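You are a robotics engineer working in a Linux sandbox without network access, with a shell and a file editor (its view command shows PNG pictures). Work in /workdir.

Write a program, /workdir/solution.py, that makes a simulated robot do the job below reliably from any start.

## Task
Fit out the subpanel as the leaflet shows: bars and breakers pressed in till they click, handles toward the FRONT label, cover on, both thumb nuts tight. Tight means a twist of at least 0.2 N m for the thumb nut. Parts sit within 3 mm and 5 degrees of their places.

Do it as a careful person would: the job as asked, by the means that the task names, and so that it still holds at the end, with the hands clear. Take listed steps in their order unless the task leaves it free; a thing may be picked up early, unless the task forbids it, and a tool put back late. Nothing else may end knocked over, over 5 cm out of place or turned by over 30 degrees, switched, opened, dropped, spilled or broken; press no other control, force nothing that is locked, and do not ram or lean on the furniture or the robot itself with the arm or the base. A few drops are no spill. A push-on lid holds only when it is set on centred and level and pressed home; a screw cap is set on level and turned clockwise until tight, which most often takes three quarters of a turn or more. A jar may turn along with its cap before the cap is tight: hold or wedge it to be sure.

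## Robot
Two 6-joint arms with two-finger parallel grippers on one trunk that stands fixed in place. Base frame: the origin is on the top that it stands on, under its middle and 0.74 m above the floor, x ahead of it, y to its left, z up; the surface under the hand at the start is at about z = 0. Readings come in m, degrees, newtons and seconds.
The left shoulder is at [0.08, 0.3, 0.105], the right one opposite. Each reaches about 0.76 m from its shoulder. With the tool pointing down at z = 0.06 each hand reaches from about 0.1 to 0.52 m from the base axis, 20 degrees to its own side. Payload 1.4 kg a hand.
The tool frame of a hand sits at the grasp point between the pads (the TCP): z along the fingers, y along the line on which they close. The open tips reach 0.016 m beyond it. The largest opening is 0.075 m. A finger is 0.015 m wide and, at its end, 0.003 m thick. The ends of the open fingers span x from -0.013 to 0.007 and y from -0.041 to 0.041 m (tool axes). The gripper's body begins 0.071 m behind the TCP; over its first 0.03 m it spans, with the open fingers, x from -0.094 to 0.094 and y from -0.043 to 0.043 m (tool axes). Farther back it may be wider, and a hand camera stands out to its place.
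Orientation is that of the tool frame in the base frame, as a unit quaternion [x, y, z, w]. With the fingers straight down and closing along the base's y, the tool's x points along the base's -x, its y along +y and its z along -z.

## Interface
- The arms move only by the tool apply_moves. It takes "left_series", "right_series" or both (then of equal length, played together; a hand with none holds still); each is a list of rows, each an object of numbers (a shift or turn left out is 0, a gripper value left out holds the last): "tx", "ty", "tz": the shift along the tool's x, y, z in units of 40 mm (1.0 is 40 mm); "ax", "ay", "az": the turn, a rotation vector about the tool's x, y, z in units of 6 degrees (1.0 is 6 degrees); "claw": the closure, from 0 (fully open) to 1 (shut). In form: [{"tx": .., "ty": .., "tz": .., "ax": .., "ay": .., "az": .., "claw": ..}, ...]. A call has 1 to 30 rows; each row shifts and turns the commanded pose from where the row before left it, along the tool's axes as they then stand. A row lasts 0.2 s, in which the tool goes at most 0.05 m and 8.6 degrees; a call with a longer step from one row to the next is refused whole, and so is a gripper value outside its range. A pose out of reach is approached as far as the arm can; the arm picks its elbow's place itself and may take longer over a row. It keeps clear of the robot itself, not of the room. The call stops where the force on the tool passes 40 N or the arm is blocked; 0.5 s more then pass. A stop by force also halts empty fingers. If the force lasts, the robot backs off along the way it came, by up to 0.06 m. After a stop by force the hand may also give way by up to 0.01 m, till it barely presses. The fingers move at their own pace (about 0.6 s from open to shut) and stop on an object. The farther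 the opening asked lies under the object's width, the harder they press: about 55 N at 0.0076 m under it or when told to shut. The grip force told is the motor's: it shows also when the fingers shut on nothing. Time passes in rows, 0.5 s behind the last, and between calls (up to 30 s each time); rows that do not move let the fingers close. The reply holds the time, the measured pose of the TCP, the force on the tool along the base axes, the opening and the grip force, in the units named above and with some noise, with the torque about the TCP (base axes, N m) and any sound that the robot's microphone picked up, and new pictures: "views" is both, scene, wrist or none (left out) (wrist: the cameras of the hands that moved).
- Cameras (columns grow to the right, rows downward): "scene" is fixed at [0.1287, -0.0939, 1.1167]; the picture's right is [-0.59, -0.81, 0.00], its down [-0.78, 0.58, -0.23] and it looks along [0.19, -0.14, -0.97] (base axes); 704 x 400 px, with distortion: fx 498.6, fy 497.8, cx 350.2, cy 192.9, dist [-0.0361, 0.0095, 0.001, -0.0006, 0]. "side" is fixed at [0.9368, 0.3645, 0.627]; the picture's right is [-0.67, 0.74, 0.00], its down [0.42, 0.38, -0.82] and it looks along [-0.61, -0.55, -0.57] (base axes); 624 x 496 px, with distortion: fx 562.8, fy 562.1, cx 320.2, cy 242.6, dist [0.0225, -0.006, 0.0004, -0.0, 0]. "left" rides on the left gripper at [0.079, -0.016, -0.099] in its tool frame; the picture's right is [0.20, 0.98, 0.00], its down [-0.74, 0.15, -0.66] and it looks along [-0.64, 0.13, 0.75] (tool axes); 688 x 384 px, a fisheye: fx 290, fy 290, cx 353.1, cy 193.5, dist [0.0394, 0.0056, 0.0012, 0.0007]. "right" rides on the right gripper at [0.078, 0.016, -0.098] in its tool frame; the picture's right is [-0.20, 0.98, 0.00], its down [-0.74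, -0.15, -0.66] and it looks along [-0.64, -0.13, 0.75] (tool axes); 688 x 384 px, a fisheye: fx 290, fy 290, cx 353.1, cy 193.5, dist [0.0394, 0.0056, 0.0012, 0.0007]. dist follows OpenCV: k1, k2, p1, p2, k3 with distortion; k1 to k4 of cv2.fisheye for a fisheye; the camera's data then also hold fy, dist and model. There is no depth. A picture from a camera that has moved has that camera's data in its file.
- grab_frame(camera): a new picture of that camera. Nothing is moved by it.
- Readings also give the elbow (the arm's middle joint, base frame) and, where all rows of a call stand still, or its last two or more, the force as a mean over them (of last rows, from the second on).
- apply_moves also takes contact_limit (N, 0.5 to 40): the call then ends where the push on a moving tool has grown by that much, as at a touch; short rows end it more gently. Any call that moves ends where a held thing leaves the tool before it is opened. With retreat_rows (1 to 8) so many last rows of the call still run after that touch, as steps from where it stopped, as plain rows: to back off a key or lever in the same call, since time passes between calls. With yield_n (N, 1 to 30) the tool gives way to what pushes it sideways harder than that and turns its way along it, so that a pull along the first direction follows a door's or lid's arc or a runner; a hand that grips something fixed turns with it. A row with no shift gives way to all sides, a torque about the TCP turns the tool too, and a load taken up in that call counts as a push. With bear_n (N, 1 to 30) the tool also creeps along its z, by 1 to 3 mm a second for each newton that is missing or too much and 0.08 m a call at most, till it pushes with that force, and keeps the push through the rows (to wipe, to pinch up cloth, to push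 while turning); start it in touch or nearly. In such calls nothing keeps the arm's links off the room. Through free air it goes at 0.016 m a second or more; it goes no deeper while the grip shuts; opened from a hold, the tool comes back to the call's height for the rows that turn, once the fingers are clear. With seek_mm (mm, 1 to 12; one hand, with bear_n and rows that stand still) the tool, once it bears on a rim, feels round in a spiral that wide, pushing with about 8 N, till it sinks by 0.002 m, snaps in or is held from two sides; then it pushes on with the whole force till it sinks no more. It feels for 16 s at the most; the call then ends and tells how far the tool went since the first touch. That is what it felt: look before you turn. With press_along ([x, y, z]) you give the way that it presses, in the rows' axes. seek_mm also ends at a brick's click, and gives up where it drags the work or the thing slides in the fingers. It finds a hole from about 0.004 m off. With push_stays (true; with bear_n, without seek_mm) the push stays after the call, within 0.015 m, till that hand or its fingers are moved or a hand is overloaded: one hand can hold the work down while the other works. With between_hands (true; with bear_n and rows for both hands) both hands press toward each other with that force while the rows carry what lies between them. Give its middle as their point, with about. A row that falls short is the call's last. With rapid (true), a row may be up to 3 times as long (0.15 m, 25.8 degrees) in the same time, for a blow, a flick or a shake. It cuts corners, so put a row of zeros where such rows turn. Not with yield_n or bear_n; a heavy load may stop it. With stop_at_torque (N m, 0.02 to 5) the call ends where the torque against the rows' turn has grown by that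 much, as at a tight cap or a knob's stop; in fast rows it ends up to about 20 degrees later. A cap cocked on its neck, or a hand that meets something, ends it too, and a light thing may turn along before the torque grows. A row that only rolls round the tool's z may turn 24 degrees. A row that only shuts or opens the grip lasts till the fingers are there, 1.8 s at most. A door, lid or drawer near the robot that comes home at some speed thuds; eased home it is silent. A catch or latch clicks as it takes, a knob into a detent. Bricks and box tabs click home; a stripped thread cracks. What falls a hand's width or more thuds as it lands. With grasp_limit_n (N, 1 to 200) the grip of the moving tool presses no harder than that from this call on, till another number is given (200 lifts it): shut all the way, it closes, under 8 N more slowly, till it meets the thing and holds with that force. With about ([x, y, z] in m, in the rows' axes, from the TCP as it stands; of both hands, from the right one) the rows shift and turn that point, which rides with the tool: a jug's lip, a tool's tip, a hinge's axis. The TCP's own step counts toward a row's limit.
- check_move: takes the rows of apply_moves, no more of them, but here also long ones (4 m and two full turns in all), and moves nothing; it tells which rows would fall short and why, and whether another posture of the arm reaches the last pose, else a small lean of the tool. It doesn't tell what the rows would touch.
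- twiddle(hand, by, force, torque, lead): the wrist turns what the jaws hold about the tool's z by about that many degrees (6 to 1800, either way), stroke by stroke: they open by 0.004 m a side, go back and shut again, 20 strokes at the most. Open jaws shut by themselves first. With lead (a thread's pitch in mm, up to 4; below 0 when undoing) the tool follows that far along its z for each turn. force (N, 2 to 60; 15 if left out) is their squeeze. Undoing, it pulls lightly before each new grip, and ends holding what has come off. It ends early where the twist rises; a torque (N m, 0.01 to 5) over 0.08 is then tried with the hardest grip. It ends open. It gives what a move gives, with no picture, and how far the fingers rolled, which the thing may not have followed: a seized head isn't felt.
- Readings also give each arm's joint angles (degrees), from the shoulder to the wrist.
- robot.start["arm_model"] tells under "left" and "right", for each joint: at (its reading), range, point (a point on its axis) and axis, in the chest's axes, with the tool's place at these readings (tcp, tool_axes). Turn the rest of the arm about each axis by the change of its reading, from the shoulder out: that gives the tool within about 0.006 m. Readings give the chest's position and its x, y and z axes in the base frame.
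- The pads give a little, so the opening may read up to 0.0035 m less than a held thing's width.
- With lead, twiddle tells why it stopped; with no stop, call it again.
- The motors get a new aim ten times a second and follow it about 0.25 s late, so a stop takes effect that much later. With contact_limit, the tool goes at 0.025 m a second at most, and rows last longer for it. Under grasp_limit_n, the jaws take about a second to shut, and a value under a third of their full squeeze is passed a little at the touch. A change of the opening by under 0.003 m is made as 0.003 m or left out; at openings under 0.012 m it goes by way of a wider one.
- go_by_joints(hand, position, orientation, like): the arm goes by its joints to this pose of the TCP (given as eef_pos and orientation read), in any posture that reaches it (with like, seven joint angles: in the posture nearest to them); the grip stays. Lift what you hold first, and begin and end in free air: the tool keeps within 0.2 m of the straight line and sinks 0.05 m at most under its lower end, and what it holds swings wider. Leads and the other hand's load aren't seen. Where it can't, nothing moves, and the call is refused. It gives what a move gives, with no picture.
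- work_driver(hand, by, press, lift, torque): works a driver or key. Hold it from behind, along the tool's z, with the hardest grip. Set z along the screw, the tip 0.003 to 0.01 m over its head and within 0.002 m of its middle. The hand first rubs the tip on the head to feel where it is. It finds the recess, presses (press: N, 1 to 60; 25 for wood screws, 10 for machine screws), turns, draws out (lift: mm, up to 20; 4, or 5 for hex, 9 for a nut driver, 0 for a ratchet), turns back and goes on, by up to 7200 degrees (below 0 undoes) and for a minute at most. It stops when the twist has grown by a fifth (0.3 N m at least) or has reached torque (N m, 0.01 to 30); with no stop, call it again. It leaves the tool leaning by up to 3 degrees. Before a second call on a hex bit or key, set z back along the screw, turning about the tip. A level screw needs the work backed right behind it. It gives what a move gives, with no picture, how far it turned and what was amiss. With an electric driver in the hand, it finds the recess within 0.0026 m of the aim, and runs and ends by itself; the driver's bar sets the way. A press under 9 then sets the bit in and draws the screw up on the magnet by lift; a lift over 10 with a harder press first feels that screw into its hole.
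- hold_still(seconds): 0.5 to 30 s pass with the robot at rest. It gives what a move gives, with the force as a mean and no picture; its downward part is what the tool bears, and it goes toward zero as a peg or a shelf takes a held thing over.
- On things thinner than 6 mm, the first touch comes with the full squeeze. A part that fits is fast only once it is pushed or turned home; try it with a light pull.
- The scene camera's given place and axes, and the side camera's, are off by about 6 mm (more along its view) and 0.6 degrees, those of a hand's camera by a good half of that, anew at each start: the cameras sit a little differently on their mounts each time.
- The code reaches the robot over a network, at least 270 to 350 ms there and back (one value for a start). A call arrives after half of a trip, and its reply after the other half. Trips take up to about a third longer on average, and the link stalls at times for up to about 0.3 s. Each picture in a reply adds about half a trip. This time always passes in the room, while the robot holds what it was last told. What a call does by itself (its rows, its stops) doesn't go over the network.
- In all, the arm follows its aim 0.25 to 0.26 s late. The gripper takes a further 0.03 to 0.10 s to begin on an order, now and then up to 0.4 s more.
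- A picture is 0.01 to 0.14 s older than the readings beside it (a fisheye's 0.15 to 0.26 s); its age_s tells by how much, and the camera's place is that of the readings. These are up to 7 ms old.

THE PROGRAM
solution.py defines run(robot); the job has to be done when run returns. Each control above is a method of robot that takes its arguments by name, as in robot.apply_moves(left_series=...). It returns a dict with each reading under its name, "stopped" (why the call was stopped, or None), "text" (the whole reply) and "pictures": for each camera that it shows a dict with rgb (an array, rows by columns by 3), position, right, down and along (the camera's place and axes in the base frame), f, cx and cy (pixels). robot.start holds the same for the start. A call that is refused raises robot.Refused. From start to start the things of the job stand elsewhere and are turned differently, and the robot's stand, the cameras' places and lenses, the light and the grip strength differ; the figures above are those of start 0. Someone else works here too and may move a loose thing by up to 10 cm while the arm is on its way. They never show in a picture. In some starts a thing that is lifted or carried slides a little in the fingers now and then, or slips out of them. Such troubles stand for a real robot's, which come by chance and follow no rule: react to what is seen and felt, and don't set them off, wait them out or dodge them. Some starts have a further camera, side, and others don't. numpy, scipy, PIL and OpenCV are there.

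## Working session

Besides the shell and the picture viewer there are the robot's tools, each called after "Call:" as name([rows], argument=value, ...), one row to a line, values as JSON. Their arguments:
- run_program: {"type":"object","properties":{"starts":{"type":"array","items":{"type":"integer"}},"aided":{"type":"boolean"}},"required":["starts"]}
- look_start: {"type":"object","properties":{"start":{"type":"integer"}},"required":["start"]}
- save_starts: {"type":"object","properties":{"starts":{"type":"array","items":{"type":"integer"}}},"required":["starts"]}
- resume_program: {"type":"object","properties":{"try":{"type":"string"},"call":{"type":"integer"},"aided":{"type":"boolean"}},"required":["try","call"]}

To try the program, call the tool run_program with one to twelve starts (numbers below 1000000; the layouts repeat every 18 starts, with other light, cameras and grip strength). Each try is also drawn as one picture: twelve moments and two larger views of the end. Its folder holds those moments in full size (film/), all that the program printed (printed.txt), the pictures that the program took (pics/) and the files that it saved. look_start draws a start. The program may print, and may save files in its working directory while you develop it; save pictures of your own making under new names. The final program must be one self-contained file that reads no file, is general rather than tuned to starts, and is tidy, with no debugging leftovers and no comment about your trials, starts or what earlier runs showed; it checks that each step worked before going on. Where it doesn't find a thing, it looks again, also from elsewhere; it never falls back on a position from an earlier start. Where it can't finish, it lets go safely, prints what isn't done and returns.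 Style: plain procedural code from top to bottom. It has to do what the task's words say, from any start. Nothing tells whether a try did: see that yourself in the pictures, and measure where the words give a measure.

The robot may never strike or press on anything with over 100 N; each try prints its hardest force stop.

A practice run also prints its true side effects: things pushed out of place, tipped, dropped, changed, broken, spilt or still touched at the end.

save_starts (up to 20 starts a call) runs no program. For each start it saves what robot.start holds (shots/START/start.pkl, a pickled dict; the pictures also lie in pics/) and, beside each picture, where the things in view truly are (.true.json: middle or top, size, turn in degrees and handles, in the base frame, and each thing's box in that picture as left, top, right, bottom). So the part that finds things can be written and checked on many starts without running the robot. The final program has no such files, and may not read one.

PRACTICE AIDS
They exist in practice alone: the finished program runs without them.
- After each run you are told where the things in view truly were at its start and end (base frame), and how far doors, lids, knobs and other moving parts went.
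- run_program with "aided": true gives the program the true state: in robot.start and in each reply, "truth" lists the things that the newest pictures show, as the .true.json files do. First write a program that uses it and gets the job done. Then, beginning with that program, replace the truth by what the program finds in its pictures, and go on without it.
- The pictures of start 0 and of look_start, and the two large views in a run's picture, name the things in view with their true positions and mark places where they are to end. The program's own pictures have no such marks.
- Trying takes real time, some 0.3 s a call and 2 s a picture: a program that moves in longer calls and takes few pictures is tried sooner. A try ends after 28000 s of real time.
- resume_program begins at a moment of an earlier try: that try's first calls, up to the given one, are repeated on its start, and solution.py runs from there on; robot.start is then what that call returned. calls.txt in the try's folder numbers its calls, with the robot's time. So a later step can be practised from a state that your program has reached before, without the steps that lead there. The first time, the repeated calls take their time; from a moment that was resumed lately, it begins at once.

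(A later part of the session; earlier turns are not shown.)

```bash
cd /workdir; cat src/80*.py src/90*.py
```

```text
# ---------------------------------------------------------------- picking up and setting down

FULL_GRIP = 200


def confirm(robot, arm, wanted):
    """Look, and make sure that these things are where they are thought to be."""
    for _ in range(2):
        picture, fits = look(robot, arm, wanted)
        strays = [thing for thing, fit in zip(wanted, fits) if not (fit and fit["good"])]
        if not strays:
            return picture
    if not is_held(strays[0]) and not strays[0]["seated"]:
        lose(strays[0])
    raise Setback(f"the {strays[0]['kind']} part is not seen where it should be")


def settle_on(robot, arm, goal):
    """Go down the last stretch to a pose, and make up for it if the arm comes to rest short of it."""
    glide(robot, arm, goal, 0.006, load=UNLOADED)
    if 0.0015 < (where(arm) - goal)[Z, 3] < 0.007:
        glide(robot, arm, goal @ inv(where(arm)) @ goal, 0.006, load=UNLOADED)
    if apart(where(arm), goal)[0] > 0.007:
        raise Setback("the fingers did not get round the part")


def close_on(robot, arm, part, grasp):
    """Shut the fingers on a part, which centres it between them, and check by their opening that they have it."""
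    send(robot, arm, [], claw=1.0, still=2, grasp_limit_n=FULL_GRIP)
    if not -0.005 < arm["width"] - grasp["width"] < 0.004:
        raise Setback(f"the fingers did not close on the {part['kind']} part as they should")
    twist = to_twist(inv(where(arm) @ PINCH) @ where(part) @ grasp["pose"] @ PINCH)
    pose = PINCH @ from_twist(twist * (1, 0, 1, not is_thin(grasp), 1, 0)) @ inv(grasp["pose"] @ PINCH)
    part["taken from"] = where(part)
    reset_frame(part, arm, pose, about_tcp(pose, 1.5, 0.4, 1.5, 1.5 + abs(np.degrees(twist[3])) / 3, 2, 0.4))
    arm.update(holds=part, grasp=grasp, latched=False)


def open_up(robot, arm, gap, parent=None):
    """Let go; the part then rests on the table, or in its parent."""
    part, arm["holds"] = arm["holds"], None
    reset_frame(part, parent, inv(where(parent)) @ where(part), spread(1.5, 1.5, 1.5, 1.5, 1.5, 1.5))
    send(robot, arm, [], claw=claw_for(arm["width"] + gap), still=2, grasp_limit_n=FULL_GRIP)


def recognise(picture, camera, part):
    """Make sure, from close by, of a breaker's colour and of the way its handle points."""
    kind, turn = identify(compare(picture, camera, [part]), part["kind"], relative(part, camera)[0])
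    if (kind, turn) != (part["kind"], 0):
        pose = where(part) @ spin(Z, turn)
        part.update(kind=kind, shape=SHAPES[kind])
        reset_frame(part, None, pose, on_table(pose, 3, 3))
        raise Setback("a breaker is not of the colour, or not the way round, that it seemed")


def pick(robot, plan):
    """Fetch a part as planned, looking at it from above, from near by and in the fingers."""
    arm, part, grasp = plan["arm"], plan["part"], plan["grasp"]
    part["failures"].append((arm["hand"], grasp["number"]))
    take_turn(robot, arm)
    goal = where(part) @ plan["approach"]
    clear = -headroom(widen(height_map(), 0.012), goal[None], hand_points(arm["hand"], grasp["opening"]))[0] + 0.012
    travel(robot, arm, goal, max(clear, 0.045), claw=claw_for(grasp["opening"]), grasp_limit_n=FULL_GRIP)
    picture = confirm(robot, arm, [part])
    if part["kind"] in PAINT:
        recognise(picture, cameras[arm["hand"]], part)
    for rise in (0.04, 0.018)[int(clear < 0.06):]:
        hover(robot, arm, where(part) @ plan["approach"], rise)
        confirm(robot, arm, [part])
    settle_on(robot, arm, where(part) @ plan["approach"])
    close_on(robot, arm, part, grasp)
    lift(robot, arm, 0.03)
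    confirm(robot, arm, [part])
    part["failures"].clear()


def hover(robot, arm, goal, rise):
    """Move the tool straight to so much above a pose."""
    joints = raised(arm, goal, rise)
    if joints is None:
        raise Setback("a pose is out of reach")
    move(robot, arm, joints, 0.012)


def rest_on_table(part):
    """Take it that a part which was let go has settled into the stance nearest to its pose."""
    pose = where(part)
    stance = max(STANCES[part["kind"]], key=lambda s: s[Z, :3] @ pose[Z, :3])
    pose = levelled(pose, stance)
    reset_frame(part, None, pose, on_table(pose, 2, 0.01 if is_round(part["kind"], pose) else 3))


def set_down(robot, arm, pose):
    """Set the held part on the table in this pose and check that it stays so."""
    part = arm["holds"]
    travel(robot, arm, pose @ inv(part["pose"]), 0.025)
    look(robot, arm, [part])
    glide(robot, arm, shift(z=0.006) @ pose @ inv(part["pose"]), 0.008)
    glide(robot, arm, pose @ inv(part["pose"]), 0.004, load=2.5 * DOWNWARD)
    move(robot, arm, arm["joints"], load=UNLOADED)
    open_up(robot, arm, 0.018)
    rest_on_table(part)
    lift(robot, arm, 0.04)
    confirm(robot, arm, [part])


# ---------------------------------------------------------------- fitting the parts in

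def tool_for(arm, pose):
    """The tool's pose, or poses, that give the held part this pose in the enclosure."""
    return where(enclosure()) @ pose @ inv(arm["holds"]["pose"])


def offset_from(part, pose):
    """The twist from a pose in the enclosure to a part, in the enclosure's axes."""
    at = shift(*pose[:3, 3])
    return to_twist(inv(where(enclosure()) @ at) @ where(part) @ inv(pose) @ at)


def line_up(robot, arm, pose, rises, tolerance):
    """Bring the held part down over a pose in the enclosure, looking at both at each of these heights."""
    part = arm["holds"]
    travel(robot, arm, tool_for(arm, pose), rises[0])
    confirm(robot, arm, [part, enclosure()])
    for higher, rise in zip(rises, rises[1:]):
        for attempt in range(4):
            if attempt:
                glide(robot, arm, tool_for(arm, shift(z=min(higher, rise + 0.012)) @ pose), 0.008)
            glide(robot, arm, tool_for(arm, shift(z=rise) @ pose), 0.008)
            confirm(robot, arm, [part, enclosure()])
            miss = offset_from(part, shift(z=rise) @ pose)
            if norm(miss[:2]) + part["shape"]["radius"] * abs(miss[5]) / 2 < tolerance * (1 + attempt / 3):
                break
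        if miss[Z] > 0.008:
            raise Setback(f"something is in the way of the {part['kind']} part")


def bear_on(robot, arm, poses, force, point=(0, 0, 0), step=0.005):
    """Take the held part through poses in the enclosure while a point of it pushes with a force along its axes."""
    poses = np.reshape(poses, (-1, 4, 4))
    tools, base = tool_for(arm, poses), where(enclosure())
    force = np.tile(base[:3, :3] @ force, (len(poses), 1))
    levers = transform(base @ poses, [point])[:, 0] - tools[:, :3, 3]
    return move(robot, arm, joints_for(arm, tools), step, load=np.c_[force, np.cross(levers, force)], still=1)


def press_home(robot, arm, pose):
    """Push the held part into its seat, harder and harder, till it has clicked in and stays so as the push eases."""
    for force in (12, 22, 30, 37, 48):
        bear_on(robot, arm, pose, (0, 0, -force))
        if arm["latched"]:
            bear_on(robot, arm, pose, (0, 0, -6))
        if arm["latched"]:
            return
    raise Setback(f"the {arm['holds']['kind']} part did not click in")


def fit_breaker(robot, arm, goal):
    line_up(robot, arm, goal["pose"], (0.075, 0.06, 0.02), 0.0014)
    glide(robot, arm, tool_for(arm, goal["pose"]), 0.004, load=UNLOADED)
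    press_home(robot, arm, goal["pose"])


def fit_bar(robot, arm, goal):
    """The pockets leave no play, so one corner goes in first, is slid against their walls, and the rest follows."""
    signs = goal["corner"]
    corner = transform(goal["turn"], BAR_CORNER * signs)
    line_up(robot, arm, tipped(goal, 6, 15, (0.003, 0.002, 0)), (0.04, 0.02, 0.009), 0.0015)
    stages = [([tipped(goal, 6, 15, (0.003, 0.002, 0.003))], (0, 0, 3), corner),
              ([tipped(goal, 6, 15, (0.003, 0.0005, 0.001))], (0, 2.2, 3), corner),
              ([tipped(goal, 6, 15, (0, 0.0005, 0.001))], (2.2, 2.2, 3), corner),
              ([tipped(goal, pitch, 15, (0, 0.0005, 0.001), 0.7) for pitch in (4, 2, 0)], (2.2, 2.2, 3), corner / 2),
              ([tipped(goal, 0, roll) for roll in (15, 10, 5, 0)], (1.1, 2.2, 5), (0, 0, 0))]
    for poses, force, point in stages:
        bear_on(robot, arm, poses, force * (signs - (0, 0, 1)), point)
    press_home(robot, arm, goal["pose"])


def fit_cover(robot, arm, goal):
    pose = goal["pose"]
    line_up(robot, arm, pose, (0.05, 0.038, 0.02), 0.0015)
    bear_on(robot, arm, [shift(z=0.01) @ pose, pose], (0, 0, 0))
    bear_on(robot, arm, pose, (0, 0, -6), inv(arm["holds"]["pose"])[:3, 3] * (1, 1, 0))
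    move(robot, arm, arm["joints"], load=UNLOADED)


def joined(shape, part, pose):
    """A shape with a part built into it."""
    return assemble(shape["solids"] + [solid(1000 * transform(pose, s["points"]), s["colour"]) for s in part["solids"]])


def fit_in(robot, arm, goal):
    """Put the held part into its seat, let go, and look whether it sits there."""
    part, seat, pose = arm["holds"], goal["seat"], goal["pose"]
    {"cover": fit_cover, "brass": fit_bar, "silver": fit_bar}.get(seat["kind"], fit_breaker)(robot, arm, goal)
    open_up(robot, arm, 0.009 if seat["kind"] in BARS else 0.013, enclosure())
    lift(robot, arm, 0.04)
    look(robot, arm, [part, enclosure()])
    miss = offset_from(part, pose)
    astray = max(norm(miss[:3]) / 0.003, part["shape"]["radius"] * norm(miss[3:]) / 0.004) > 1
    if astray if seat["kind"] == "cover" else not arm["latched"]:
        raise Setback(f"the {part['kind']} part does not sit in its place")
    SHAPES["enclosure"] = joined(SHAPES["enclosure"], part["shape"], pose)
    seat.update(part=part, done=True)
    part["seated"] = True
    if seat["kind"] != "cover":
        enclosure()["shape"] = SHAPES["enclosure"]
        things[:] = [thing for thing in things if thing is not part]


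# ---------------------------------------------------------------- the thumb nuts

NUT_GRASP = GRASPS["nut"][0]
NUT_PERCH = 0.0065
TIGHT = 0.35


def around_stud(arm, seat, height, start, end):
    """Joint readings that roll the tool about a stud, clockwise from above, between two readings of its last joint."""
    axis = where(enclosure()) @ seat["pose"] @ shift(z=height)
    angles = np.arange(360.0, -360, -5)
    joints = joints_for(arm, axis @ spin(Z, angles) @ NUT_GRASP["pose"])
    first = np.nanargmin(np.abs(joints[:72, 5] - start))
    count = np.argmax((joints[first:, 5] > end) | (room_in_joints(joints[first:]) < 1))
    return joints[first:first + max(count, 1)]


def start_nut(robot, arm, goal):
    """Set the held nut on its stud and give it a first turn, so that it can't fall off."""
    nut, seat, pose = arm["holds"], goal["seat"], goal["pose"]
    line_up(robot, arm, pose, (0.045, 0.028, 0.016), 0.001)
    bear_on(robot, arm, shift(z=NUT_PERCH) @ pose, (0, 0, -5))
    bear_on(robot, arm, shift(z=NUT_PERCH) @ pose @ spin(Z, -np.arange(0.0, 121, 5)), (0, 0, -5), step=0.03)
    bear_on(robot, arm, shift(z=NUT_PERCH + 0.004) @ pose @ spin(Z, -120), (0, 0, 3))
    confirm(robot, arm, [nut, enclosure()])
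    miss = offset_from(nut, pose)
    if miss[Z] > NUT_PERCH + 0.002 or norm(miss[:2]) > 0.003:
        raise Setback("the nut did not take on its stud")
    move(robot, arm, arm["joints"], load=UNLOADED)
    open_up(robot, arm, 0.012, enclosure())
    reset_frame(nut, enclosure(), seat["pose"] @ shift(z=miss[Z]), spread(0.3, 0.3, 1, 0.3, 0.3, 0.01))
    nut["seated"], seat["part"] = True, nut


def run_down(robot, arm, seat):
    """Turn a nut down its stud, stroke by stroke, till it resists; the fingers are left on it."""
    nut = seat["part"]
    for _ in range(24):
        height = nut["pose"][Z, 3] - seat["pose"][Z, 3]
        move(robot, arm, around_stud(arm, seat, height, -100, arm["joints"][5])[::-1], 0.03)
        loosen(nut, spread(0.1, 0.1, 0.8, 0.1, 0.1, 0.01))
        confirm(robot, arm, [nut])
        stroke = around_stud(arm, seat, nut["pose"][Z, 3] - seat["pose"][Z, 3], -100, 90)
        send(robot, arm, [], claw=1.0, still=1, grasp_limit_n=12)
        if move(robot, arm, stroke, 0.03, load=2 * DOWNWARD, stop_at_torque=0.12)["stopped"]:
            return
        send(robot, arm, [], claw=claw_for(0.036), still=2)
    raise Setback("the nut does not run down")


def return_to_nut(robot, seat):
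    """Bring the open fingers of the nearer arm round a nut that is on its stud. Returns that arm."""
    nut = seat["part"]
    arm = min(arms.values(), key=lambda a: abs(norm(where(nut)[:2, 3] - shoulder(a["hand"])[:2]) - 0.27))
    take_turn(robot, arm)
    for rise in (0.04, 0.018):
        joints = around_stud(arm, seat, nut["pose"][Z, 3] - seat["pose"][Z, 3], 0, 0)[0]
        travel(robot, arm, tool_at(arm, joints), rise, claw=claw_for(0.04), grasp_limit_n=FULL_GRIP)
        confirm(robot, arm, [nut, enclosure()])
    settle_on(robot, arm, tool_at(arm, around_stud(arm, seat, nut["pose"][Z, 3] - seat["pose"][Z, 3], 0, 0)[0]))
    return arm


def tighten(robot, arm, seat):
    """Run a nut down and twist it on till it stands still under a tight twist."""
    run_down(robot, arm, seat)
    send(robot, arm, [], claw=1.0, still=1, grasp_limit_n=40)
    twist = 0.15
    for _ in range(12):
        reply = move(robot, arm, arm["joints"], load=np.array([0, 0, 0, 0, 0, -twist]), still=2)
        if reply[arm["hand"] + "_wrist_torque"][Z] > TIGHT:
            seat["done"] = True
            break
        twist += 0.07
    move(robot, arm, arm["joints"], load=UNLOADED)
    send(robot, arm, [], claw=claw_for(0.04), still=2, grasp_limit_n=FULL_GRIP)
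    lift(robot, arm, 0.03)


# ---------------------------------------------------------------- the job

PATIENCE = 14  # moves in a row that may pass without a part getting into its seat


def next_plan():
    """A plan for a part that is due or, if no hand can get at one, for a part that stands in the way; or None."""
    due = [part for part in loose_parts() if is_due(part)]
    others = [part for part in loose_parts() if not is_due(part) and part["kind"] != "cover"]
    near = [part for part in others if any(apart(where(part), where(d))[0] < 0.11 for d in due)]
    return choose_plan(due) or choose_plan(near)


def deliver(robot, arm):
    """Take the held part to its seat, or set it down so that it is easier to fetch for that."""
    goal = choose_goal(arm)
    if not goal["seat"]:
        set_down(robot, arm, goal["pose"])
        return
    goal["seat"]["failures"].append((arm["hand"], grasp_in_use(arm)["number"]))
    if goal["seat"]["kind"] == "nut":
        start_nut(robot, arm, goal)
        tighten(robot, arm, goal["seat"])
    else:
        fit_in(robot, arm, goal)


def advance(robot):
    """Do the next thing that the job needs."""
    if not room["surveyed"] or not enclosure():
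        survey(robot)
    if not enclosure():
        raise Setback("the enclosure is not found")
    loose_nuts = [seat for seat in seats if seat["part"] and not seat["done"]]
    if loose_nuts:
        tighten(robot, return_to_nut(robot, loose_nuts[0]), loose_nuts[0])
        return
    if not any(arm["holds"] for arm in arms.values()):
        plan = next_plan()
        if plan is None:
            for part in loose_parts():
                part["lost"] = is_due(part)
            room["surveyed"] = False
            raise Setback("no part that is due is found within reach")
        pick(robot, plan)
    deliver(robot, next(arm for arm in arms.values() if arm["holds"]))


def draw_back(robot):
    """Get the hands clear of whatever they were working on."""
    for arm in arms.values():
        if not is_parked(arm):
            move(robot, arm, arm["joints"], load=UNLOADED)
            if not arm["holds"]:
                send(robot, arm, [], claw=claw_for(arm["width"] + 0.012), still=2, grasp_limit_n=FULL_GRIP)
            lift(robot, arm, max(0.02, 0.13 - where(arm)[Z, 3]))
            if arm["holds"]:
                look(robot, arm, [arm["holds"]])


def attempt(robot, action, *arguments):
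    """Carry out an action and tell whether it went through."""
    try:
        action(robot, *arguments)
    except (Setback, robot.Refused) as trouble:
        print("Setback:", trouble)
        return False
    return True


def work(robot):
    idle = 0
    while idle < PATIENCE and not all(seat["done"] for seat in seats):
        done = sum(seat["done"] for seat in seats)
        if not attempt(robot, advance):
            attempt(robot, draw_back)
        idle = 0 if sum(seat["done"] for seat in seats) > done else idle + 1


def run(robot):
    set_up(robot.start)
    seats[:] = list_seats()
    room["fixed"] = np.full(MAP_SIZE, UNSEEN_HEIGHT, np.float32)
    for hand, arm in arms.items():
        sight(robot.start["pictures"][hand], cameras[hand], arm)
    work(robot)
    for arm in arms.values():
        if arm["holds"]:
            attempt(robot, set_down, arm, arm["holds"]["taken from"])
        attempt(robot, park, arm)
    undone = [seat["kind"] for seat in seats if not seat["done"]]
    print("Not done: " + ", ".join(undone) if undone else "The subpanel is fitted out.")
```

```bash
cd /workdir; cat src/65*.py src/70*.py
```

```text
# ---------------------------------------------------------------- finding things

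POLE = np.array([-0.02, 0.0])


def stances_for(kind):
    """The poses in which a thing can rest on the table, the usual ones first."""
    turns = [np.eye(4)]
    if kind in PAINT:
        turns += [spin(Y, 90), spin(Y, -90), spin(X, 90), spin(X, -90)]
    elif kind in BARS:
        turns += [spin(X, 90), spin(X, 180), spin(Y, 90), spin(Y, -90)]
    elif kind == "nut":
        turns += [spin(X, 180), spin(X, 90)]
    corners = [transform(turn, SHAPES[kind]["points"]) for turn in turns]
    return [shift(*-(c.max(0) + c.min(0))[:2] / 2, -c[:, Z].min()) @ turn for turn, c in zip(turns, corners)]


def levelled(pose, stance):
    """The pose flat on the table, in this stance, that is nearest to a pose."""
    level = pose @ inv(stance)
    return shift(*level[:2, 3]) @ spin(Z, np.degrees(np.arctan2(level[1, 0], level[0, 0]))) @ stance


def is_round(kind, pose):
    """Whether a thing that rests so looks the same however it is turned on the table."""
    return kind == "nut" and abs(pose[Z, Z]) > 0.7


STANCES = {kind: stances_for(kind) for kind in SHAPES}


def misfit(seen, colour):
    """From 0 to 1: how unlike a colour, in light or shade, are the colours seen (relative to the table's)."""
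    wanted = np.asarray(colour, np.float32) / np.float32(TABLE)
    light, wanted_light = seen.mean(-1, keepdims=True), wanted.mean(-1, keepdims=True)
    tint, wanted_tint = (seen - light) / (light + 0.15), (wanted - wanted_light) / (wanted_light + 0.15)
    share = (tint * wanted_tint).sum(-1, keepdims=True) / ((wanted_tint ** 2).sum(-1, keepdims=True) + 1e-6)
    off_tint = norm(tint - np.clip(share, 0.55, 1.3) * wanted_tint, axis=-1)
    lighter = np.log((light + 0.1) / (wanted_light + 0.1))
    off_light = np.maximum(-lighter - 0.65, (lighter - 0.25) * (wanted_light < 0.5))[..., 0]
    return np.clip(np.maximum((off_tint - 0.08) / 0.22, off_light / 0.3), 0, 1)


def robot_spheres(camera):
    """Centres, in the camera's frame, and radii of spheres that cover the robot, save the camera's own hand."""
    spheres = [(*POLE, 0.02, 0.065)]
    for hand, arm in arms.items():
        chain = [link[:3, 3] for link in arm["parent"]["pose"] @ np.array(links(hand, arm["joints"]))]
        spheres += [(x, 0.3 * SIDE[hand] + y, 0, 0.035) for x in (0.025, 0.06) for y in np.linspace(-0.09, 0.09, 7)]
        joints = [chain[0] * (1, 1, 0), *chain[1:5]][:4 if camera["parent"] is arm else 5]
        spheres += [(*p, 0.06) for a, b in zip(joints, joints[1:]) for p in np.linspace(a, b, 7)]
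        if camera["parent"] is not arm:
            spheres += [(*p, 0.025) for p in transform(where(arm), hand_points(hand, arm["width"])[::2])]
    spheres = np.array(spheres)
    centres = transform(inv(where(camera)), spheres[:, :3])
    outside = norm(centres, axis=1) > 1.2 * spheres[:, 3]
    return centres[outside], spheres[outside, 3]


def compare(picture, camera, without=()):
    """Set a picture against what is known: for each pixel, its colour and how far that is unexplained."""
    height, width = picture["rgb"].shape[:2]
    pixels = np.stack(np.meshgrid(np.arange(width), np.arange(height)), -1).reshape(-1, 2).astype(float)
    rays, scene, eye = sight_lines(picture, pixels), scenery(camera, without), where(camera)
    depth, body, _, colour, _ = cast(scene, rays)
    places = transform(eye, rays * depth[:, None])
    shown = in_picture(picture, pixels, 1) & (np.abs(places[:, :2] - (0.4, 0)) < (0.5, 0.85)).all(1) & (body != 0) & (body != 1)
    for sphere in zip(*robot_spheres(camera)):
        shown &= ~passes_near(rays, sphere[0][None], sphere[1])[:, 0]
    colours = cv2.GaussianBlur(picture["rgb"].astype(np.float32), (0, 0), 0.7).reshape(-1, 3)
    bare = colours[shown & (body < 0) & (np.abs(places[:, :2] - (0.3, 0)) < (0.25, 0.4)).all(1)]
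    bare = bare if len(bare) > 500 else colours
    low, high = np.quantile(bare.sum(1), (0.5, 0.85))
    seen = colours / np.median(bare[(bare.sum(1) >= low) & (bare.sum(1) <= high)], 0)
    odd = misfit(seen, colour * np.where(body < 0, 1.15, 1)[:, None]) * shown
    return {"picture": picture, "camera": camera, "scene": scene, "eye": eye, "size": (height, width), "pixels": pixels,
            "rays": rays, "depth": depth, "body": body, "places": places, "shown": shown, "seen": seen, "odd": odd,
            "merits": {}}


def top_view(shape, stance):
    """Some points of a shape that show from above, their colours, and a ring round it at its foot and top."""
    corners = transform(stance, shape["points"])
    spots = np.random.default_rng(0).uniform(corners.min(0), corners.max(0), (1500, 3))
    eye = shift(z=3.0) @ DOWN
    rays = transform(inv(eye), spots)
    rays /= norm(rays, axis=1, keepdims=True)
    coarse = {"shape": assemble([s for s in shape["solids"] if s["radius"] > 0.006])}
    depth, body, _, colour, _ = cast({"table": inv(eye), "bodies": [(coarse, inv(eye) @ stance)]}, rays)
    chosen = []
    for paint in np.unique(colour[body == 0], axis=0):
        alike = np.flatnonzero((body == 0) & (colour == paint).all(1))
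        chosen += list(alike[:round(np.sqrt(len(alike)) * 0.8)])
    points = transform(eye, rays[chosen] * depth[chosen, None])
    border = np.array([(x, y) for x in (-1, -0.5, 0, 0.5, 1) for y in (-1, -0.5, 0, 0.5, 1) if 0.5 < abs(x * y) + max(abs(x), abs(y)) < 2])
    border = border[np.abs(border).max(1) == 1] * (corners.max(0)[:2] + 0.006)
    rings = [np.c_[border, np.full(len(border), z)] for z in (0, np.median(points[:, Z]))]
    return np.concatenate([points, *rings]), colour[chosen]


def pixel_numbers(view, points):
    """Where points of the base frame fall in a view's arrays; the corner pixel stands for all outside."""
    pixels = np.rint(project(view["picture"], transform(inv(view["eye"]), points))).astype(int)
    return np.where(in_picture(view["picture"], pixels, 1), pixels @ (1, view["size"][1]), 0)


def busy(view):
    """From 0 to 1: how much fine detail each pixel has that no known thing or plain colour accounts for."""
    light = view["seen"].mean(1).reshape(view["size"]).astype(np.float32)
    size = max(1.5, 0.0035 * view["picture"]["f"] / view["eye"][Z, 3])
    soft = cv2.GaussianBlur(light, (0, 0), size)
    detail = cv2.GaussianBlur(np.abs(light - soft) / (soft + 0.1), (0, 0), size / 2)
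    taken = ((view["body"] >= 0) | (view["odd"] > 0.9) | ~view["shown"]).reshape(view["size"]).astype(np.uint8)
    taken = cv2.dilate(cv2.morphologyEx(taken, cv2.MORPH_OPEN, np.ones((2 * int(size) + 1,) * 2)), np.ones((int(4 * size) | 1,) * 2))
    return np.clip(detail / 0.06, 0, 1).ravel() * (taken == 0).ravel()


def merit(view, colour):
    """For each pixel, how much speaks for a new surface of this colour there."""
    colour = tuple(colour)
    if colour not in view["merits"]:
        news = busy(view) if colour == SILVER else view["odd"]
        view["merits"][colour] = (news - 1.6 * misfit(view["seen"], colour)) * view["shown"]
    return view["merits"][colour]


def rough_scores(view, guess, poses):
    """How well the colours seen suit a guess's top view at each of these poses: 1 at best."""
    points, colours = guess["top"]
    numbers = pixel_numbers(view, transform(poses, points).reshape(-1, 3)).reshape(len(poses), -1).T
    inside = sum(merit(view, colour)[row] for colour, row in zip(colours, numbers))
    around = np.maximum(merit(view, guess["main colour"])[numbers[len(colours):]], 0).reshape(2, -1, len(poses))
    return inside / len(guess["telling"]) - 0.8 * around.min(0).mean(0)


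def guesses_for(view, kind, shape, stance, places):
    """The places and turns at which a thing in this stance might lie, judged by colour alone."""
    points, colours = top_view(shape, stance)
    telling = np.flatnonzero((misfit(colours / TABLE, TABLE) > 0.5) | (kind == "silver") & (colours == SILVER).all(1))
    anchor = telling[norm(points[telling, :2], axis=1).argmin()]
    guess = {"kind": kind, "shape": shape, "stance": stance, "top": (points, colours), "telling": telling,
             "main colour": np.median(colours[telling], 0)}
    anchors = np.c_[places, np.full(len(places), points[anchor, Z])]
    places = places[merit(view, colours[anchor])[pixel_numbers(view, anchors)] > 0.4]
    if not len(places):
        return []
    count = 1 if is_round(kind, stance) else 72 if shape["radius"] > 0.1 else 36
    turns = spin(Z, np.arange(count) * 360 / count) @ shift(*-points[anchor, :2])
    scores = np.array([rough_scores(view, guess, shift(*places.T) @ turn) for turn in turns])
    guesses = []
    for quarter in np.array_split(np.arange(count), min(count, 4)):
        best, turn = scores[quarter].max(0), quarter[scores[quarter].argmax(0)]
        for _ in range(14):
            i = best.argmax()
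            if best[i] > 0.25:
                guesses.append({**guess, "pose": shift(*places[i]) @ turns[turn[i]], "score": best[i]})
                best[norm(places - places[i], axis=1) < 0.02] = 0
    return guesses


def cover_up(view, shape, pose):
    """The pixels at which a shape with this pose in the camera would show, with its depth and colour there."""
    near = np.flatnonzero(passes_near(view["rays"], transform(pose, shape["middle"])[None], shape["radius"])[:, 0])
    depth, body, part, colour, _ = cast({**view["scene"], "bodies": [({"shape": shape}, pose)]}, view["rays"][near])
    colour[shape["radii"][part] * view["picture"]["f"] < 3 * depth] = shape["solids"][0]["colour"]
    shows = (body == 0) & (depth < view["depth"][near]) & view["shown"][near]
    return near[shows], depth[shows], colour[shows], shows.sum() / max((body == 0).sum(), 1)


def try_guess(view, guess):
    """Fit a guess's edges, then reckon how much of the picture it explains. None if too little of it shows."""
    pose = guess["pose"] @ guess["stance"]
    turn = 0.01 if is_round(guess["kind"], pose) else 3 if guess["shape"]["radius"] > 0.1 else 6
    prior = on_table(pose, 3.5, turn) + spread(1.5, 1.5, 1.5, 0.7, 0.7, 0.7)
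    fit = fit_pose(view["picture"], view["scene"], guess, inv(view["eye"]) @ pose, prior)
    if not fit:
        return None
    pixels, depth, colour, share = cover_up(view, guess["shape"], fit["pose"])
    if share < 0.65:
        return None
    wrong = misfit(view["seen"][pixels], colour)
    return {**guess, **fit, "pixels": pixels, "depth": depth, "wrong": wrong, "share": share,
            "gain": (view["odd"][pixels] - wrong).sum(), "telling": misfit(colour / TABLE, TABLE).sum()}


def is_convincing(view, found):
    """Whether a find fits well enough, the better the odder its stance, and stands clear of the known things."""
    shape, pose = found["shape"], levelled(view["eye"] @ found["pose"], found["stance"])
    needed = {"enclosure": 0.42, "cover": 0.55, "silver": 0.7}.get(found["kind"], 0.66) + 0.12 * (likelihood(found) == 0)
    if found["kind"] in ("enclosure", "cover", "silver"):
        coloured = found["wrong"].mean() < 0.35
    else:
        coloured = found["gain"] > 0.4 * found["telling"]
    core = 0.7 * shape["points"] + 0.3 * shape["middle"]
    under = map_things()[cells(transform(pose, core))]
    return found["support"] > needed and coloured and np.mean(under > 0.004) < 0.25


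def identify(view, kind, pose):
    """Breakers differ only on top: the colour, and the turn from this pose in the camera, that suit the picture best."""
    options = [(kind, 0)] + [(other, turn) for other in PAINT for turn in (0, 180)
                             if kind in PAINT and (other == "green") == (kind == "green")]
    gains = []
    for other, turn in options:
        pixels, _, colour, _ = cover_up(view, SHAPES[other], pose @ spin(Z, turn))
        gains.append((view["odd"][pixels] - misfit(view["seen"][pixels], colour)).sum())
    gains[0] += 5 + 0.002 * len(pixels)
    return options[np.argmax(gains)]


def adopt(view, found):
    """Add a find to the known things, set flat on the table, and mark its pixels as explained."""
    kind, turn = identify(view, found["kind"], found["pose"])
    pose = levelled(view["eye"] @ found["pose"], found["stance"]) @ spin(Z, turn)
    thing = next((t for t in things if t["kind"] == kind and t["lost"] and not t["seated"]), None)
    if thing is None:
        thing = new_frame(None, pose, MODEL_ERROR, kind=kind, shape=SHAPES[kind], lost=True, seated=False, failures=[])
        things.append(thing)
    reset_frame(thing, None, pose, on_table(pose, 8, 0.01 if is_round(kind, pose) else 3))
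    for other in things:
        other["lost"] &= other is not thing and not (other["parent"] is thing and other["seated"])
    room["ground"].append(pose[:2, 3])
    sight(view["picture"], view["camera"], thing)
    view["scene"] = scenery(view["camera"])
    for key, values in (("odd", found["wrong"]), ("depth", found["depth"]), ("body", len(things) + 1)):
        view[key][found["pixels"]] = values
    view["merits"] = {}
    return thing


def loose_parts():
    return [t for t in things if not t["lost"] and not t["seated"] and t["kind"] != "enclosure"]


def missing_kinds():
    """A kind for each thing of the job whose place is not known."""
    kinds = [seat["kind"] for seat in seats if not seat["part"]] + ["enclosure"] * (not enclosure())
    for part in loose_parts():
        if part["kind"] in kinds:
            kinds.remove(part["kind"])
    return kinds


def enclosure():
    return next((t for t in things if t["kind"] == "enclosure" and not t["lost"]), None)


def places_around(middle, reach, step):
    spans = [np.arange(m - r, m + r, step) for m, r in zip(middle, np.broadcast_to(reach, 2))]
    return np.stack(np.meshgrid(*spans), -1).reshape(-1, 2)


def all_guesses(view, kinds, places):
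    return [guess for kind in sorted(set(kinds)) for stance in STANCES[kind]
            for guess in guesses_for(view, kind, SHAPES[kind], stance, places)]


def likelihood(guess):
    """Parts mostly stand upright, sometimes lie on a side, and only seldom rest otherwise."""
    x, y, z = np.abs(guess["stance"][Z, :3])
    on_side = x if guess["kind"] in PAINT else y * (guess["kind"] in BARS)
    return 1.0 if guess["stance"][Z, Z] > 0.9 else on_side * 0.5


def promise(guess):
    return guess["score"] + 0.5 * likelihood(guess)


def find(view, kinds, places):
    """Look among these places for missing things of these kinds, the plainest first."""
    guesses = all_guesses(view, set(kinds) & set(missing_kinds()), places)
    for _ in range(20):
        guesses = sorted((g for g in guesses if g["kind"] in missing_kinds() and g["score"] > 0.25), key=promise, reverse=True)
        if not guesses:
            return
        reach = 0.4 * guesses[0]["shape"]["radius"] + 0.006
        rivals = [g for g in guesses if norm(g["pose"][:2, 3] - guesses[0]["pose"][:2, 3]) < reach][:6]
        guesses = [g for g in guesses if not any(g is rival for rival in rivals)]
        finds = [found for found in (try_guess(view, rival) for rival in rivals) if found]
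        size = max([len(found["pixels"]) for found in finds], default=1)
        best = max(finds, key=lambda f: f["gain"] / size + f["support"] + 0.15 * likelihood(f), default=None)
        if best and is_convincing(view, best):
            adopt(view, best)
            for guess in guesses:
                guess["score"] = rough_scores(view, guess, guess["pose"][None])[0]
# ---------------------------------------------------------------- surveying the table

PARKED = np.array([130.0, 10.0, 78.0, 65.0, 0.0, 0.0])
UNSEEN_HEIGHT = 0.15


def parked_joints(arm):
    return PARKED * (SIDE[arm["hand"]], 1, 1, 1, 1, 1)


def is_parked(arm):
    return np.abs(arm["joints"] - parked_joints(arm)).max() < 15


def park(robot, arm):
    """Fold an arm up and swing it aside, out of the other's way and out of the scene camera's sight."""
    if not is_parked(arm):
        travel(robot, arm, tool_at(arm, parked_joints(arm)))


def take_turn(robot, arm):
    """Clear the table for one arm."""
    for other in arms.values():
        if other is not arm:
            park(robot, other)


def map_clutter(view):
    """Heights to keep above: over what the scene picture shows but no known thing explains, and over the robot's feet."""
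    spots = MAP_CORNER + CELL * np.stack(np.indices(MAP_SIZE), -1)
    numbers = pixel_numbers(view, np.pad(spots, ((0, 0), (0, 0), (0, 1))))
    shown, known = view["shown"][numbers], (view["body"] >= 0)[numbers]
    odd = (np.maximum(view["odd"], busy(view))[numbers] > 0.75) & (spots[..., X] > 0.07)
    near_half = np.abs(spots[:, 0, X] - 0.2) < 0.25
    bare = (known | (misfit(view["seen"], np.multiply(TABLE, 1.3)) < 0.3)[numbers]) & shown
    rows = np.flatnonzero(bare[near_half].sum(0) > 0.5 * shown[near_half].sum(0))
    odd[:, :rows.min() + 5] = odd[:, rows.max() - 5:] = False
    odd &= widen(known.astype(np.uint8), 0.014) == 0
    _, pieces, sizes, _ = cv2.connectedComponentsWithStats(odd.astype(np.uint8))
    odd &= (sizes[:, cv2.CC_STAT_AREA] * CELL ** 2 > 1.5e-4)[pieces]
    solid_parts = 1 - widen(1 - widen(odd.astype(np.uint8), 0.026), 0.026)
    inward = cv2.distanceTransform(solid_parts, cv2.DIST_L2, 3) * CELL
    heights = np.minimum(0.09 + 1.5 * inward, 0.3) * solid_parts
    heights = np.maximum(heights, UNSEEN_HEIGHT * (~shown & (spots[..., X] > 0.25)))
    feet = [np.c_[circle(0.06, 12) + POLE, np.full(12, 0.6)]]
    for hand in SIDE:
        feet += [np.c_[circle(0.03, 12) + shoulder(hand)[:2], np.full(12, 0.14)],
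                 box((0, 90), 300 * SIDE[hand] + np.array([-105, 105]), (0, 12), BLACK)["points"]]
    room["fixed"] = np.maximum(heights, draw_blocks(feet)).astype(np.float32)
    _, _, sizes, middles = cv2.connectedComponentsWithStats(solid_parts)
    view["specks"] = MAP_CORNER + CELL * middles[sizes[:, 2:4].max(1) * CELL < 0.13, ::-1]


def overview(robot):
    """Park both arms and take in the whole table from the scene camera."""
    for arm in arms.values():
        park(robot, arm)
    picture = robot.grab_frame(camera="scene")["pictures"]["scene"]
    for thing in things:
        if not thing["lost"]:
            sight(picture, cameras["scene"], thing)
    view = compare(picture, cameras["scene"])
    find(view, ["enclosure"], places_around((0.35, 0), (0.3, 0.65), 0.01))
    find(view, ["cover"], places_around((0.35, 0), (0.3, 0.65), 0.005))
    map_clutter(view)
    return view


def viewpoint(arm, place, roll):
    """A clear pose of the tool that aims at a place from about a hand's length, as upright as can be; or None."""
    points = load_points(arm, 0.075)
    outward = place[:2] - shoulder(arm["hand"])[:2]
    heading = spin(Z, np.degrees(np.arctan2(outward[1], outward[0])))
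    leans, turns, gaps = (a.ravel() for a in np.meshgrid(np.arange(0.0, 56, 4), (0, -30, 30, -60, 60), (0.11, 0.14, 0.18)))
    poses = shift(*place[:2], 0.02) @ heading @ spin(Y, -leans) @ spin(Z, roll + turns) @ DOWN @ shift(z=-gaps)
    joints = joints_for(arm, poses)
    clear = headroom(widen(height_map(), 0.025), poses, points) > 0.015
    clear &= self_clearance(arm, joints, points) > 0.02
    cost = np.where(clear & (room_in_joints(joints) > 2), leans + np.abs(turns) / 3 + 200 * gaps, np.inf)
    return poses[cost.argmin()] if np.isfinite(cost.min()) else None


def visit(robot, arm, place, roll):
    """Take a picture of a place with a hand's camera; None if the arm can't get there."""
    pose = viewpoint(arm, place, roll)
    if pose is None or find_way(arm, pose) is None:
        return None
    take_turn(robot, arm)
    travel(robot, arm, pose, claw=None if arm["holds"] else 0.0)
    return look(robot, arm)[0]


def inspect(robot, place, roll):
    """Look for missing things around a place with a hand's camera."""
    for arm in sorted(arms.values(), key=lambda a: norm(place - shoulder(a["hand"])[:2])):
        picture = visit(robot, arm, place, roll)
        if picture:
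            find(compare(picture, cameras[arm["hand"]]), missing_kinds(), places_around(place, 0.15, 0.004))
            return


def calibrate(robot):
    """Let each arm see the enclosure from three sides, which tells the filter how that arm errs."""
    for hand, arm in arms.items():
        for along, roll in ((0.1, 0), (0.05, 60), (0.12, -60)):
            visit(robot, arm, transform(where(enclosure()), (-SIDE[hand] * along, 0, 0)), roll)


def list_leads(view, comb):
    """Places worth a look, the likeliest first, each with the kind expected there or None.

    They are where the scene picture suggests a missing thing, where one was lost and, to comb the table, everywhere.
    """
    middle = where(enclosure())[:2, 3] if enclosure() else np.array([0.3, -0.1])
    guesses = all_guesses(view, missing_kinds(), places_around((0.33, 0), (0.28, 0.7), 0.005))
    last_seen = [(where(t)[:2, 3], t["kind"]) for t in things if t["lost"] and not t["seated"]]
    leads = [(g["pose"][:2, 3], g["kind"], g["score"]) for g in guesses]
    leads += [(place, None, 1.0) for place in view["specks"]] + [(place, kind, 0.2) for place, kind in last_seen]
    if comb:
        leads += [(place, None, 0.8 * ~view["shown"][pixel_numbers(view, [[*place, 0.0]])[0]])
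                  for place in places_around(middle + (0.05, 0.06), (0.19, 0.42), 0.125)]
    doubts = [3 * max(norm(place - middle), 0.33) - score - any(norm(place - p) < 0.13 for p, _ in last_seen)
              + 0.5 * sum(norm(place - p) < 0.07 for p in room["in vain"]) for place, _, score in leads]
    return [leads[k][:2] for k in np.argsort(doubts)]


def survey(robot):
    """Find whatever is missing: follow the scene camera's leads with a hand's camera, then comb the table."""
    for part in loose_parts():
        part["lost"] = not is_held(part) and not any(s["kind"] == part["kind"] and not s["part"] for s in seats)
    view = overview(robot)
    if enclosure() and not room["calibrated"]:
        calibrate(robot)
        room["calibrated"] = True
    for attempt, roll in enumerate((0, 60, -60)):
        if not missing_kinds():
            break
        visited = []
        for place, kind in list_leads(view, comb=attempt > 0):
            missing, known = missing_kinds(), [where(part)[:2, 3] for part in loose_parts()]
            fresh = all(norm(place - p) > 0.07 for p in visited) and all(norm(place - p) > 0.03 for p in known)
            if fresh and len(visited) < 10 + 8 * attempt and (kind in missing if kind else missing):
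                inspect(robot, place, roll)
                visited.append(place)
                if missing_kinds() == missing:
                    room["in vain"].append(place)
        view = overview(robot)
    room["surveyed"] = True
```

```bash
cd /workdir; ls dev exp runs; cat build.py; cat dev/hooks.py dev/trace.py dev/resume.py dev/tv.py dev/calls.py dev/lg.py
```

```text
dev:
aided.py
calls.py
ed.py
hooks.py
lg.py
lib.py
replay.py
resume.py
rp.py
test1.py
test2.py
test3.py
test4.py
test5.py
test6.py
test7.py
test8.py
test9.py
trace.py
track.py
tv.py

exp:
G.pkl
G3.pkl
GB.pkl
GF.pkl
arm1.py
arm2.py
arm3.py
bars.py
base0.py
cal3s.pkl
cams4.pkl
cams4b.pkl
col1.py
d1.py
det0.py
det1.py
enc.py
fin1.py
fin2.py
fin3.py
geo1.py
geo2.py
geo3.py
geo4.py
geo5.py
geo6.py
geo7.py
geo8.py
geo9.py
id1.py
parts.py
pl1.py
pl2.py
pl3.py
self1.py
self2.py
self3.py
sv1.py
sv2.py
t1.py
vb.pkl
vis0.py

runs:
003_start4
004_start4
005_start0
006_start10
006_start13
006_start14
007_start10
007_start4
008_start0
009_start0
010_start0
011_start0
012_start0
013_start0
014_start0
015_start0
016_start1
016_start12
017_start1
017_start3
017_start4
017_start5
018_start15
018_start4
019_start15
020_start16
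020_start8
021_start16
022_start0
022_start15
023_start19
023_start21
023_start23
023_start24
import sys,glob
parts=[open(f).read() for f in sorted(glob.glob('/workdir/src/*.py'))]
text=''.join(parts).rstrip()+'\n'
for f in sys.argv[1:]: text+='\n\n'+open('/workdir/dev/'+f+'.py').read()
open('/workdir/solution.py','w').write(text);compile(text,'solution.py','exec');print(len(text.splitlines()),'lines')

# ================= development hooks =================
import pickle as _pk, time as _tm
np.set_printoptions(precision=2,suppress=True,linewidth=200)
_LOG=[];_N=[0];_FITS=[]
def mm(T): t=to_twist(T);return np.r_[t[:3]*1000,np.degrees(t[3:])].round(2)
def kind_of(t):
    n=t['name']
    return n.split()[0] if 'breaker' in n or 'bar' in n else 'enclosure' if 'enclosure' in n else 'cover' if 'cover' in n else 'nut' if 'nut' in n else None
def tpose(t,flip=0):
    R=spin(Z,t['yaw'])
    if t['tilt']>45: R=R@(spin(X,90 if flip else -90) if 'bar' in t['name'] else spin(Y,90 if flip else -90))
    return shift(*t['centre'])@R@shift(z=-t['size'][2]/2)
class _Spy:
    def __init__(s,robot): s._r=robot;s.start=robot.start;s.Refused=robot.Refused;_pk.dump(('start',{a:b for a,b in robot.start.items() if a!='pictures'}),open('log.pkl','ab'))
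    def __getattr__(s,name):
        f=getattr(s._r,name)
        def g(**k):
            r=f(**k);_N[0]+=1
            for c,p in r.get('pictures',{}).items(): p['call']=_N[0];p['name']=c
            with open('log.pkl','ab') as o: _pk.dump(('call',_N[0],name,k,dict({a:b for a,b in r.items() if a!='pictures'},cams=list(r.get('pictures',{})))),o)
            return r
        return g
_sight=sight
def sight(picture,camera,frame,*a,**k):
    fit=_sight(picture,camera,frame,*a,**k)
    if fit:
        with open('log.pkl','ab') as o: _pk.dump(('fit',picture.get('call',0),picture.get('name'),frame.get('kind','hand'),dict(fit,edges=dict(points=fit['edges']['points'].astype(np.float32)))),o)
    return fit
import traceback as _tb, glob as _gl
_T0=_tm.time();_LAST={};_CAP=[2400]
def say(*a):
    with open('trace.txt','a') as o: print(f'[{_N[0]}]',*a,file=o)
def checkpoint(name):
    r=dict(room,fixed=room['fixed'].astype(np.float16))
    import gzip;_pk.dump((belief,arms,cameras,things,r,seats,SHAPES['enclosure']),gzip.open(f'cp_{_N[0]}.pkl','wb',1))
def restore(robot,f):
    import gzip;b,a,c,t,r,s,sh=_pk.load(gzip.open(f,'rb'));seats[:]=s;SHAPES['enclosure']=sh;belief.update(b);arms.update(a);cameras.update(c);things[:]=t;room.update(r);room['fixed']=room['fixed'].astype(np.float32);[a.setdefault('latched',False) for a in arms.values()]
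    if robot is not None and 'left_eef_pos' in robot.start: take_readings(robot.start)
def stance_of(k,T): return int(np.argmax([st[2,:3]@T[2,:3] for st in STANCES[k]]))
def xy(T): return (T[:2,3]*1000).round().astype(int)
def r1(v): return np.round(v,1).tolist()
def wrap(name,before=None,after=None):
    f=globals()[name]
    def g(*a,**k):
        if before: before(*a,**k)
        r=f(*a,**k)
        if after: after(r,*a,**k)
        return r
    globals()[name]=g
def _plan(robot,p):
    checkpoint('');part=p['part'];g=p['grasp']
    say(f"== {part['kind']} st{stance_of(part['kind'],where(part))} {xy(where(part))} {p['arm']['hand']} g{g['number']}/{apart(p['approach'],g['pose'])[1]:.0f} cost {p['cost']:.1f} real {_tm.time()-_T0:.0f} cpu {_tm.process_time():.0f} t {_LAST.get('t',0):.0f}")
wrap('pick',_plan)
wrap('survey',lambda r:(checkpoint(''),say('== survey',missing_kinds())),lambda o,r:say('surveyed, missing',missing_kinds(),f"real {_tm.time()-_T0:.0f}"))
wrap('adopt',None,lambda t,view,f:say('found',f['kind'],t['kind'],stance_of(f['kind'],f['stance']),stance_of(t['kind'],where(t)),xy(where(t)@shift(*t['shape']['middle'])),f"su {f['support']:.2f} sc {f['score']:.2f}"))
wrap('choose_goal',None,lambda g,a:(checkpoint(''),say(' goal',[s is g['seat'] for s in seats].index(True) if g['seat'] else f"table st{stance_of(a['holds']['kind'],g['pose'])} {xy(g['pose'])}",'in hand',r1(mm(a['holds']['pose']@a['grasp']['pose'])))))
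wrap('look',None,lambda r,robot,arm,wanted=():wanted and say('  look',' '.join(f"{t['kind'][:3]} {f['support']:.2f}/{f['surprise']:.1f}/{f['count']:.0f}{'' if f['good'] else ' BAD'}" if f else t['kind'][:3]+' NONE' for t,f in zip(wanted,r[1]))))
wrap('offset_from',None,lambda r,*a:say('  off',r1(np.r_[r[:3]*1000,np.degrees(r[3:])])))
wrap('close_on',lambda robot,arm,part,grasp,*a:say('  down',r1(mm(inv(where(part)@grasp['pose'])@where(arm)))),lambda r,robot,arm,*a:say('  width',arm['width']))
wrap('bear_on',None,lambda r,robot,arm,poses,force,*a,**k:say('  bear',r1(force),'F',r.get(arm['hand']+'_force'),'off',r1(mm(inv(where(enclosure())@np.reshape(poses,(-1,4,4))[-1])@where(arm['holds'])))))
wrap('lose',lambda t:say('LOST',t['kind'],(where(t)[:3,3]*1000).round()))
wrap('draw_back',lambda r:(checkpoint(''),say('== draw back')))
wrap('inspect',lambda r,p,roll:say('  inspect',(p*1000).round(),roll))
wrap('tighten',lambda *a:(checkpoint(''),say('== tighten')))
_take=take_readings
def take_readings(r):
    _take(r);_LAST['t']=r['t']
    for l in r.get('text','').splitlines():
        if (l.split(':')[0] not in r or 'out of reach' in l or l.startswith('heard') or l.startswith('stopped')) and not l.startswith('chest') and 'joints allow' not in l and l.strip(): say('  >>',l[:170])
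    if _tm.time()-_T0>_CAP[0]: raise SystemExit
_print=print
def print(*a,**k):
    _print(*a,**k)
    if 'file' not in k: say('PRINT',*a)
_run=run
def run(robot):
    robot=_Spy(robot)
    try:
        if robot.start.get('t',1)>0:
            exec(open('/workdir/dev/resume.py').read(),globals(),dict(robot=robot))
        else: _run(robot)
    except SystemExit: say('CAP')
    except Exception:
        say(_tb.format_exc());raise
    finally: checkpoint('');say(f"END real {_tm.time()-_T0:.0f} cpu {_tm.process_time():.0f} t {_LAST.get('t',0):.0f}")
restore(robot,open('/workdir/dev/resume.txt').read().strip())
work(robot)
import sys,glob,re
a=sys.argv[1].split(':')
for d in sorted(glob.glob(f'/workdir/runs/{int(a[0]):03d}_start{a[1] if len(a)>1 else "*"}')):
    L=open(d+'/trace.txt').read().splitlines()
    if len(sys.argv)>2:
        for r in sys.argv[2].split(','):
            lo,hi=map(int,r.split('-'))
            for l in L:
                m=re.match(r'\[(\d+)\]',l)
                if m and lo<=int(m[1])<=hi and not (len(sys.argv)>3 and re.search(sys.argv[3],l)): print(re.sub(r' +',' ',l.replace(', ',' ').replace('-0.0','0').replace('.0 ',' '))[:150])
        continue
    out=[d.split('/')[-1]]
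    for l in L:
        m=re.match(r'\[(\d+)\] +(.*)',l)
        if not m: out.append('\n'+l[:150]);continue
        n,t=m[1],m[2]
        if x:=re.match(r'== (\w+) st(\d) \[ *(-?\d+) +(-?\d+)\] (\w)\w+ g(\S+) cost (\S+)',t): out.append(f"|{n} {x[1][:2]}{x[2]}{x[5].upper()}{'/'+x[6].split('/')[1] if not x[6].endswith('/0') else ''}")
        elif x:=re.match(r'goal (table st)?(\d+)',t): out.append(('>t' if x[1] else '>')+x[2])
        elif t.startswith('PRINT'): out.append(f"!{n}:"+t[6:].replace('Setback: ','').replace('the ','').replace(' part','').replace(' where it should be','')[:34])
        elif t.startswith('== survey'): out.append(f'|{n} SURVEY')
        elif t.startswith('surveyed'): out.append(f"{n}:"+re.sub(r"[\[\]',]|surveyed|missing",'',t).strip())
        elif t.startswith('== tighten'): out.append(f'{n}:tighten')
        elif 'heard' in t and 'snap' not in t: out.append(f'{n}:'+t[10:])
        elif t.startswith(('END','CAP','LOST')): out.append(t[:40])
    print(' '.join(out)+'\n')
import sys,pickle,glob,numpy as np
a=sys.argv[1].split(':');d=sorted(glob.glob(f'/workdir/runs/{int(a[0]):03d}_start{a[1] if len(a)>1 else "*"}'))[0];W=[int(x) for x in sys.argv[2].split(',')]
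with open(d+'/log.pkl','rb') as f:
    while True:
        try: e=pickle.load(f)
        except Exception: break
        if e[0]=='call' and e[1]>max(W): break
        if e[0]=='call' and e[1] in W:
            h=[k[:-7] for k in e[3] if k.endswith('_series')];r=e[4];h=h[0] if h else 'right'
            print(e[1],e[2],{k:(len(v) if k.endswith('series') else v) for k,v in e[3].items()},r.get(h+'_eef_pos'),r.get(h+'_joint angles'),r.get(h+'_force'),r.get(h+'_wrist_torque'),r.get(h+'_width'),r.get('stopped'))
            for l in r.get('text','').splitlines():
                if (l.split(':')[0] not in r or 'out of reach' in l or l.startswith('heard')) and not l.startswith('chest') and 'joints allow' not in l and l.strip(): print('    ',l[:300])
exec(open('/workdir/dev/lib.py').read())
def rundir(n,s=None): return sorted(glob.glob(f'/workdir/runs/{int(n):03d}_start{"*" if s is None else s}'))[0]
def readlog(d,upto=1e9):
    L=[]
    with open(d+'/log.pkl','rb') as f:
        while True:
            try: L.append(pickle.load(f))
            except Exception: return L
            if L[-1][0]=='call' and L[-1][1]>upto: return L
def picmap(d,L):
    F=sorted(glob.glob(d+'/pics/*.png'),key=lambda f:int(os.path.basename(f).split('_')[0]));M={0:{}};Q={}
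    for f in F:
        n,cam=os.path.basename(f)[:-4].split('_')[:2]
        if int(n)==0: M[0][cam]=f
        else: Q.setdefault(cam,[]).append(f)
    for e in L:
        if e[0]=='call':
            for cam in e[4].get('cams',[]):
                if Q.get(cam): M.setdefault(e[1],{})[cam]=Q[cam].pop(0)
    return M
def view(specs,cols=2,z=1.1,box=None,out='v/m1.png',plain=False,on=None,r=70):
    """specs: list of (dir, calls); on='bra' crops round that kind's fit."""
    ims=[];lab=[]
    for d,calls in specs:
        L=readlog(d,max(calls));M=picmap(d,L)
        for c in calls:
            for cam,f in M.get(c,{}).items():
                E=[e for e in L if e[0]=='fit' and e[1]==c and e[2]==cam];p=load(f);b=box
                if on:
                    e=[e for e in E if e[3].startswith(on)];e=min(e,key=lambda e:norm(e[4]['pose'][:3,3])) if e else None
                    m=project(p,transform(e[4]['pose'],e[4]['edges']['points'].mean(0))) if e else np.array([344,200]);m=np.clip(m,(r*1.3,r),(688-r*1.3,384-r));b=(m[0]-r*1.3,m[1]-r,m[0]+r*1.3,m[1]+r)
                for pl in ((True,False) if plain=='both' else (plain,)):
                    ims.append(draw(p,[] if pl else [e[4] for e in E],z,b));lab.append(f'{c} {cam[0]} '+' '.join(f"{e[3][:2]}{e[4]['support']:.2f}" for e in E))
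    mont(ims,cols,1,out,lab)
if __name__=='__main__' and sys.argv[0].endswith('lg.py'):
    A=sys.argv[1:];specs=[]
    while A and '=' not in A[0]: specs.append((rundir(*A[0].split(':')),[int(x) for x in A[1].split(',')]));A=A[2:]
    view(specs,**eval('dict('+' '.join(A)+')'))
```

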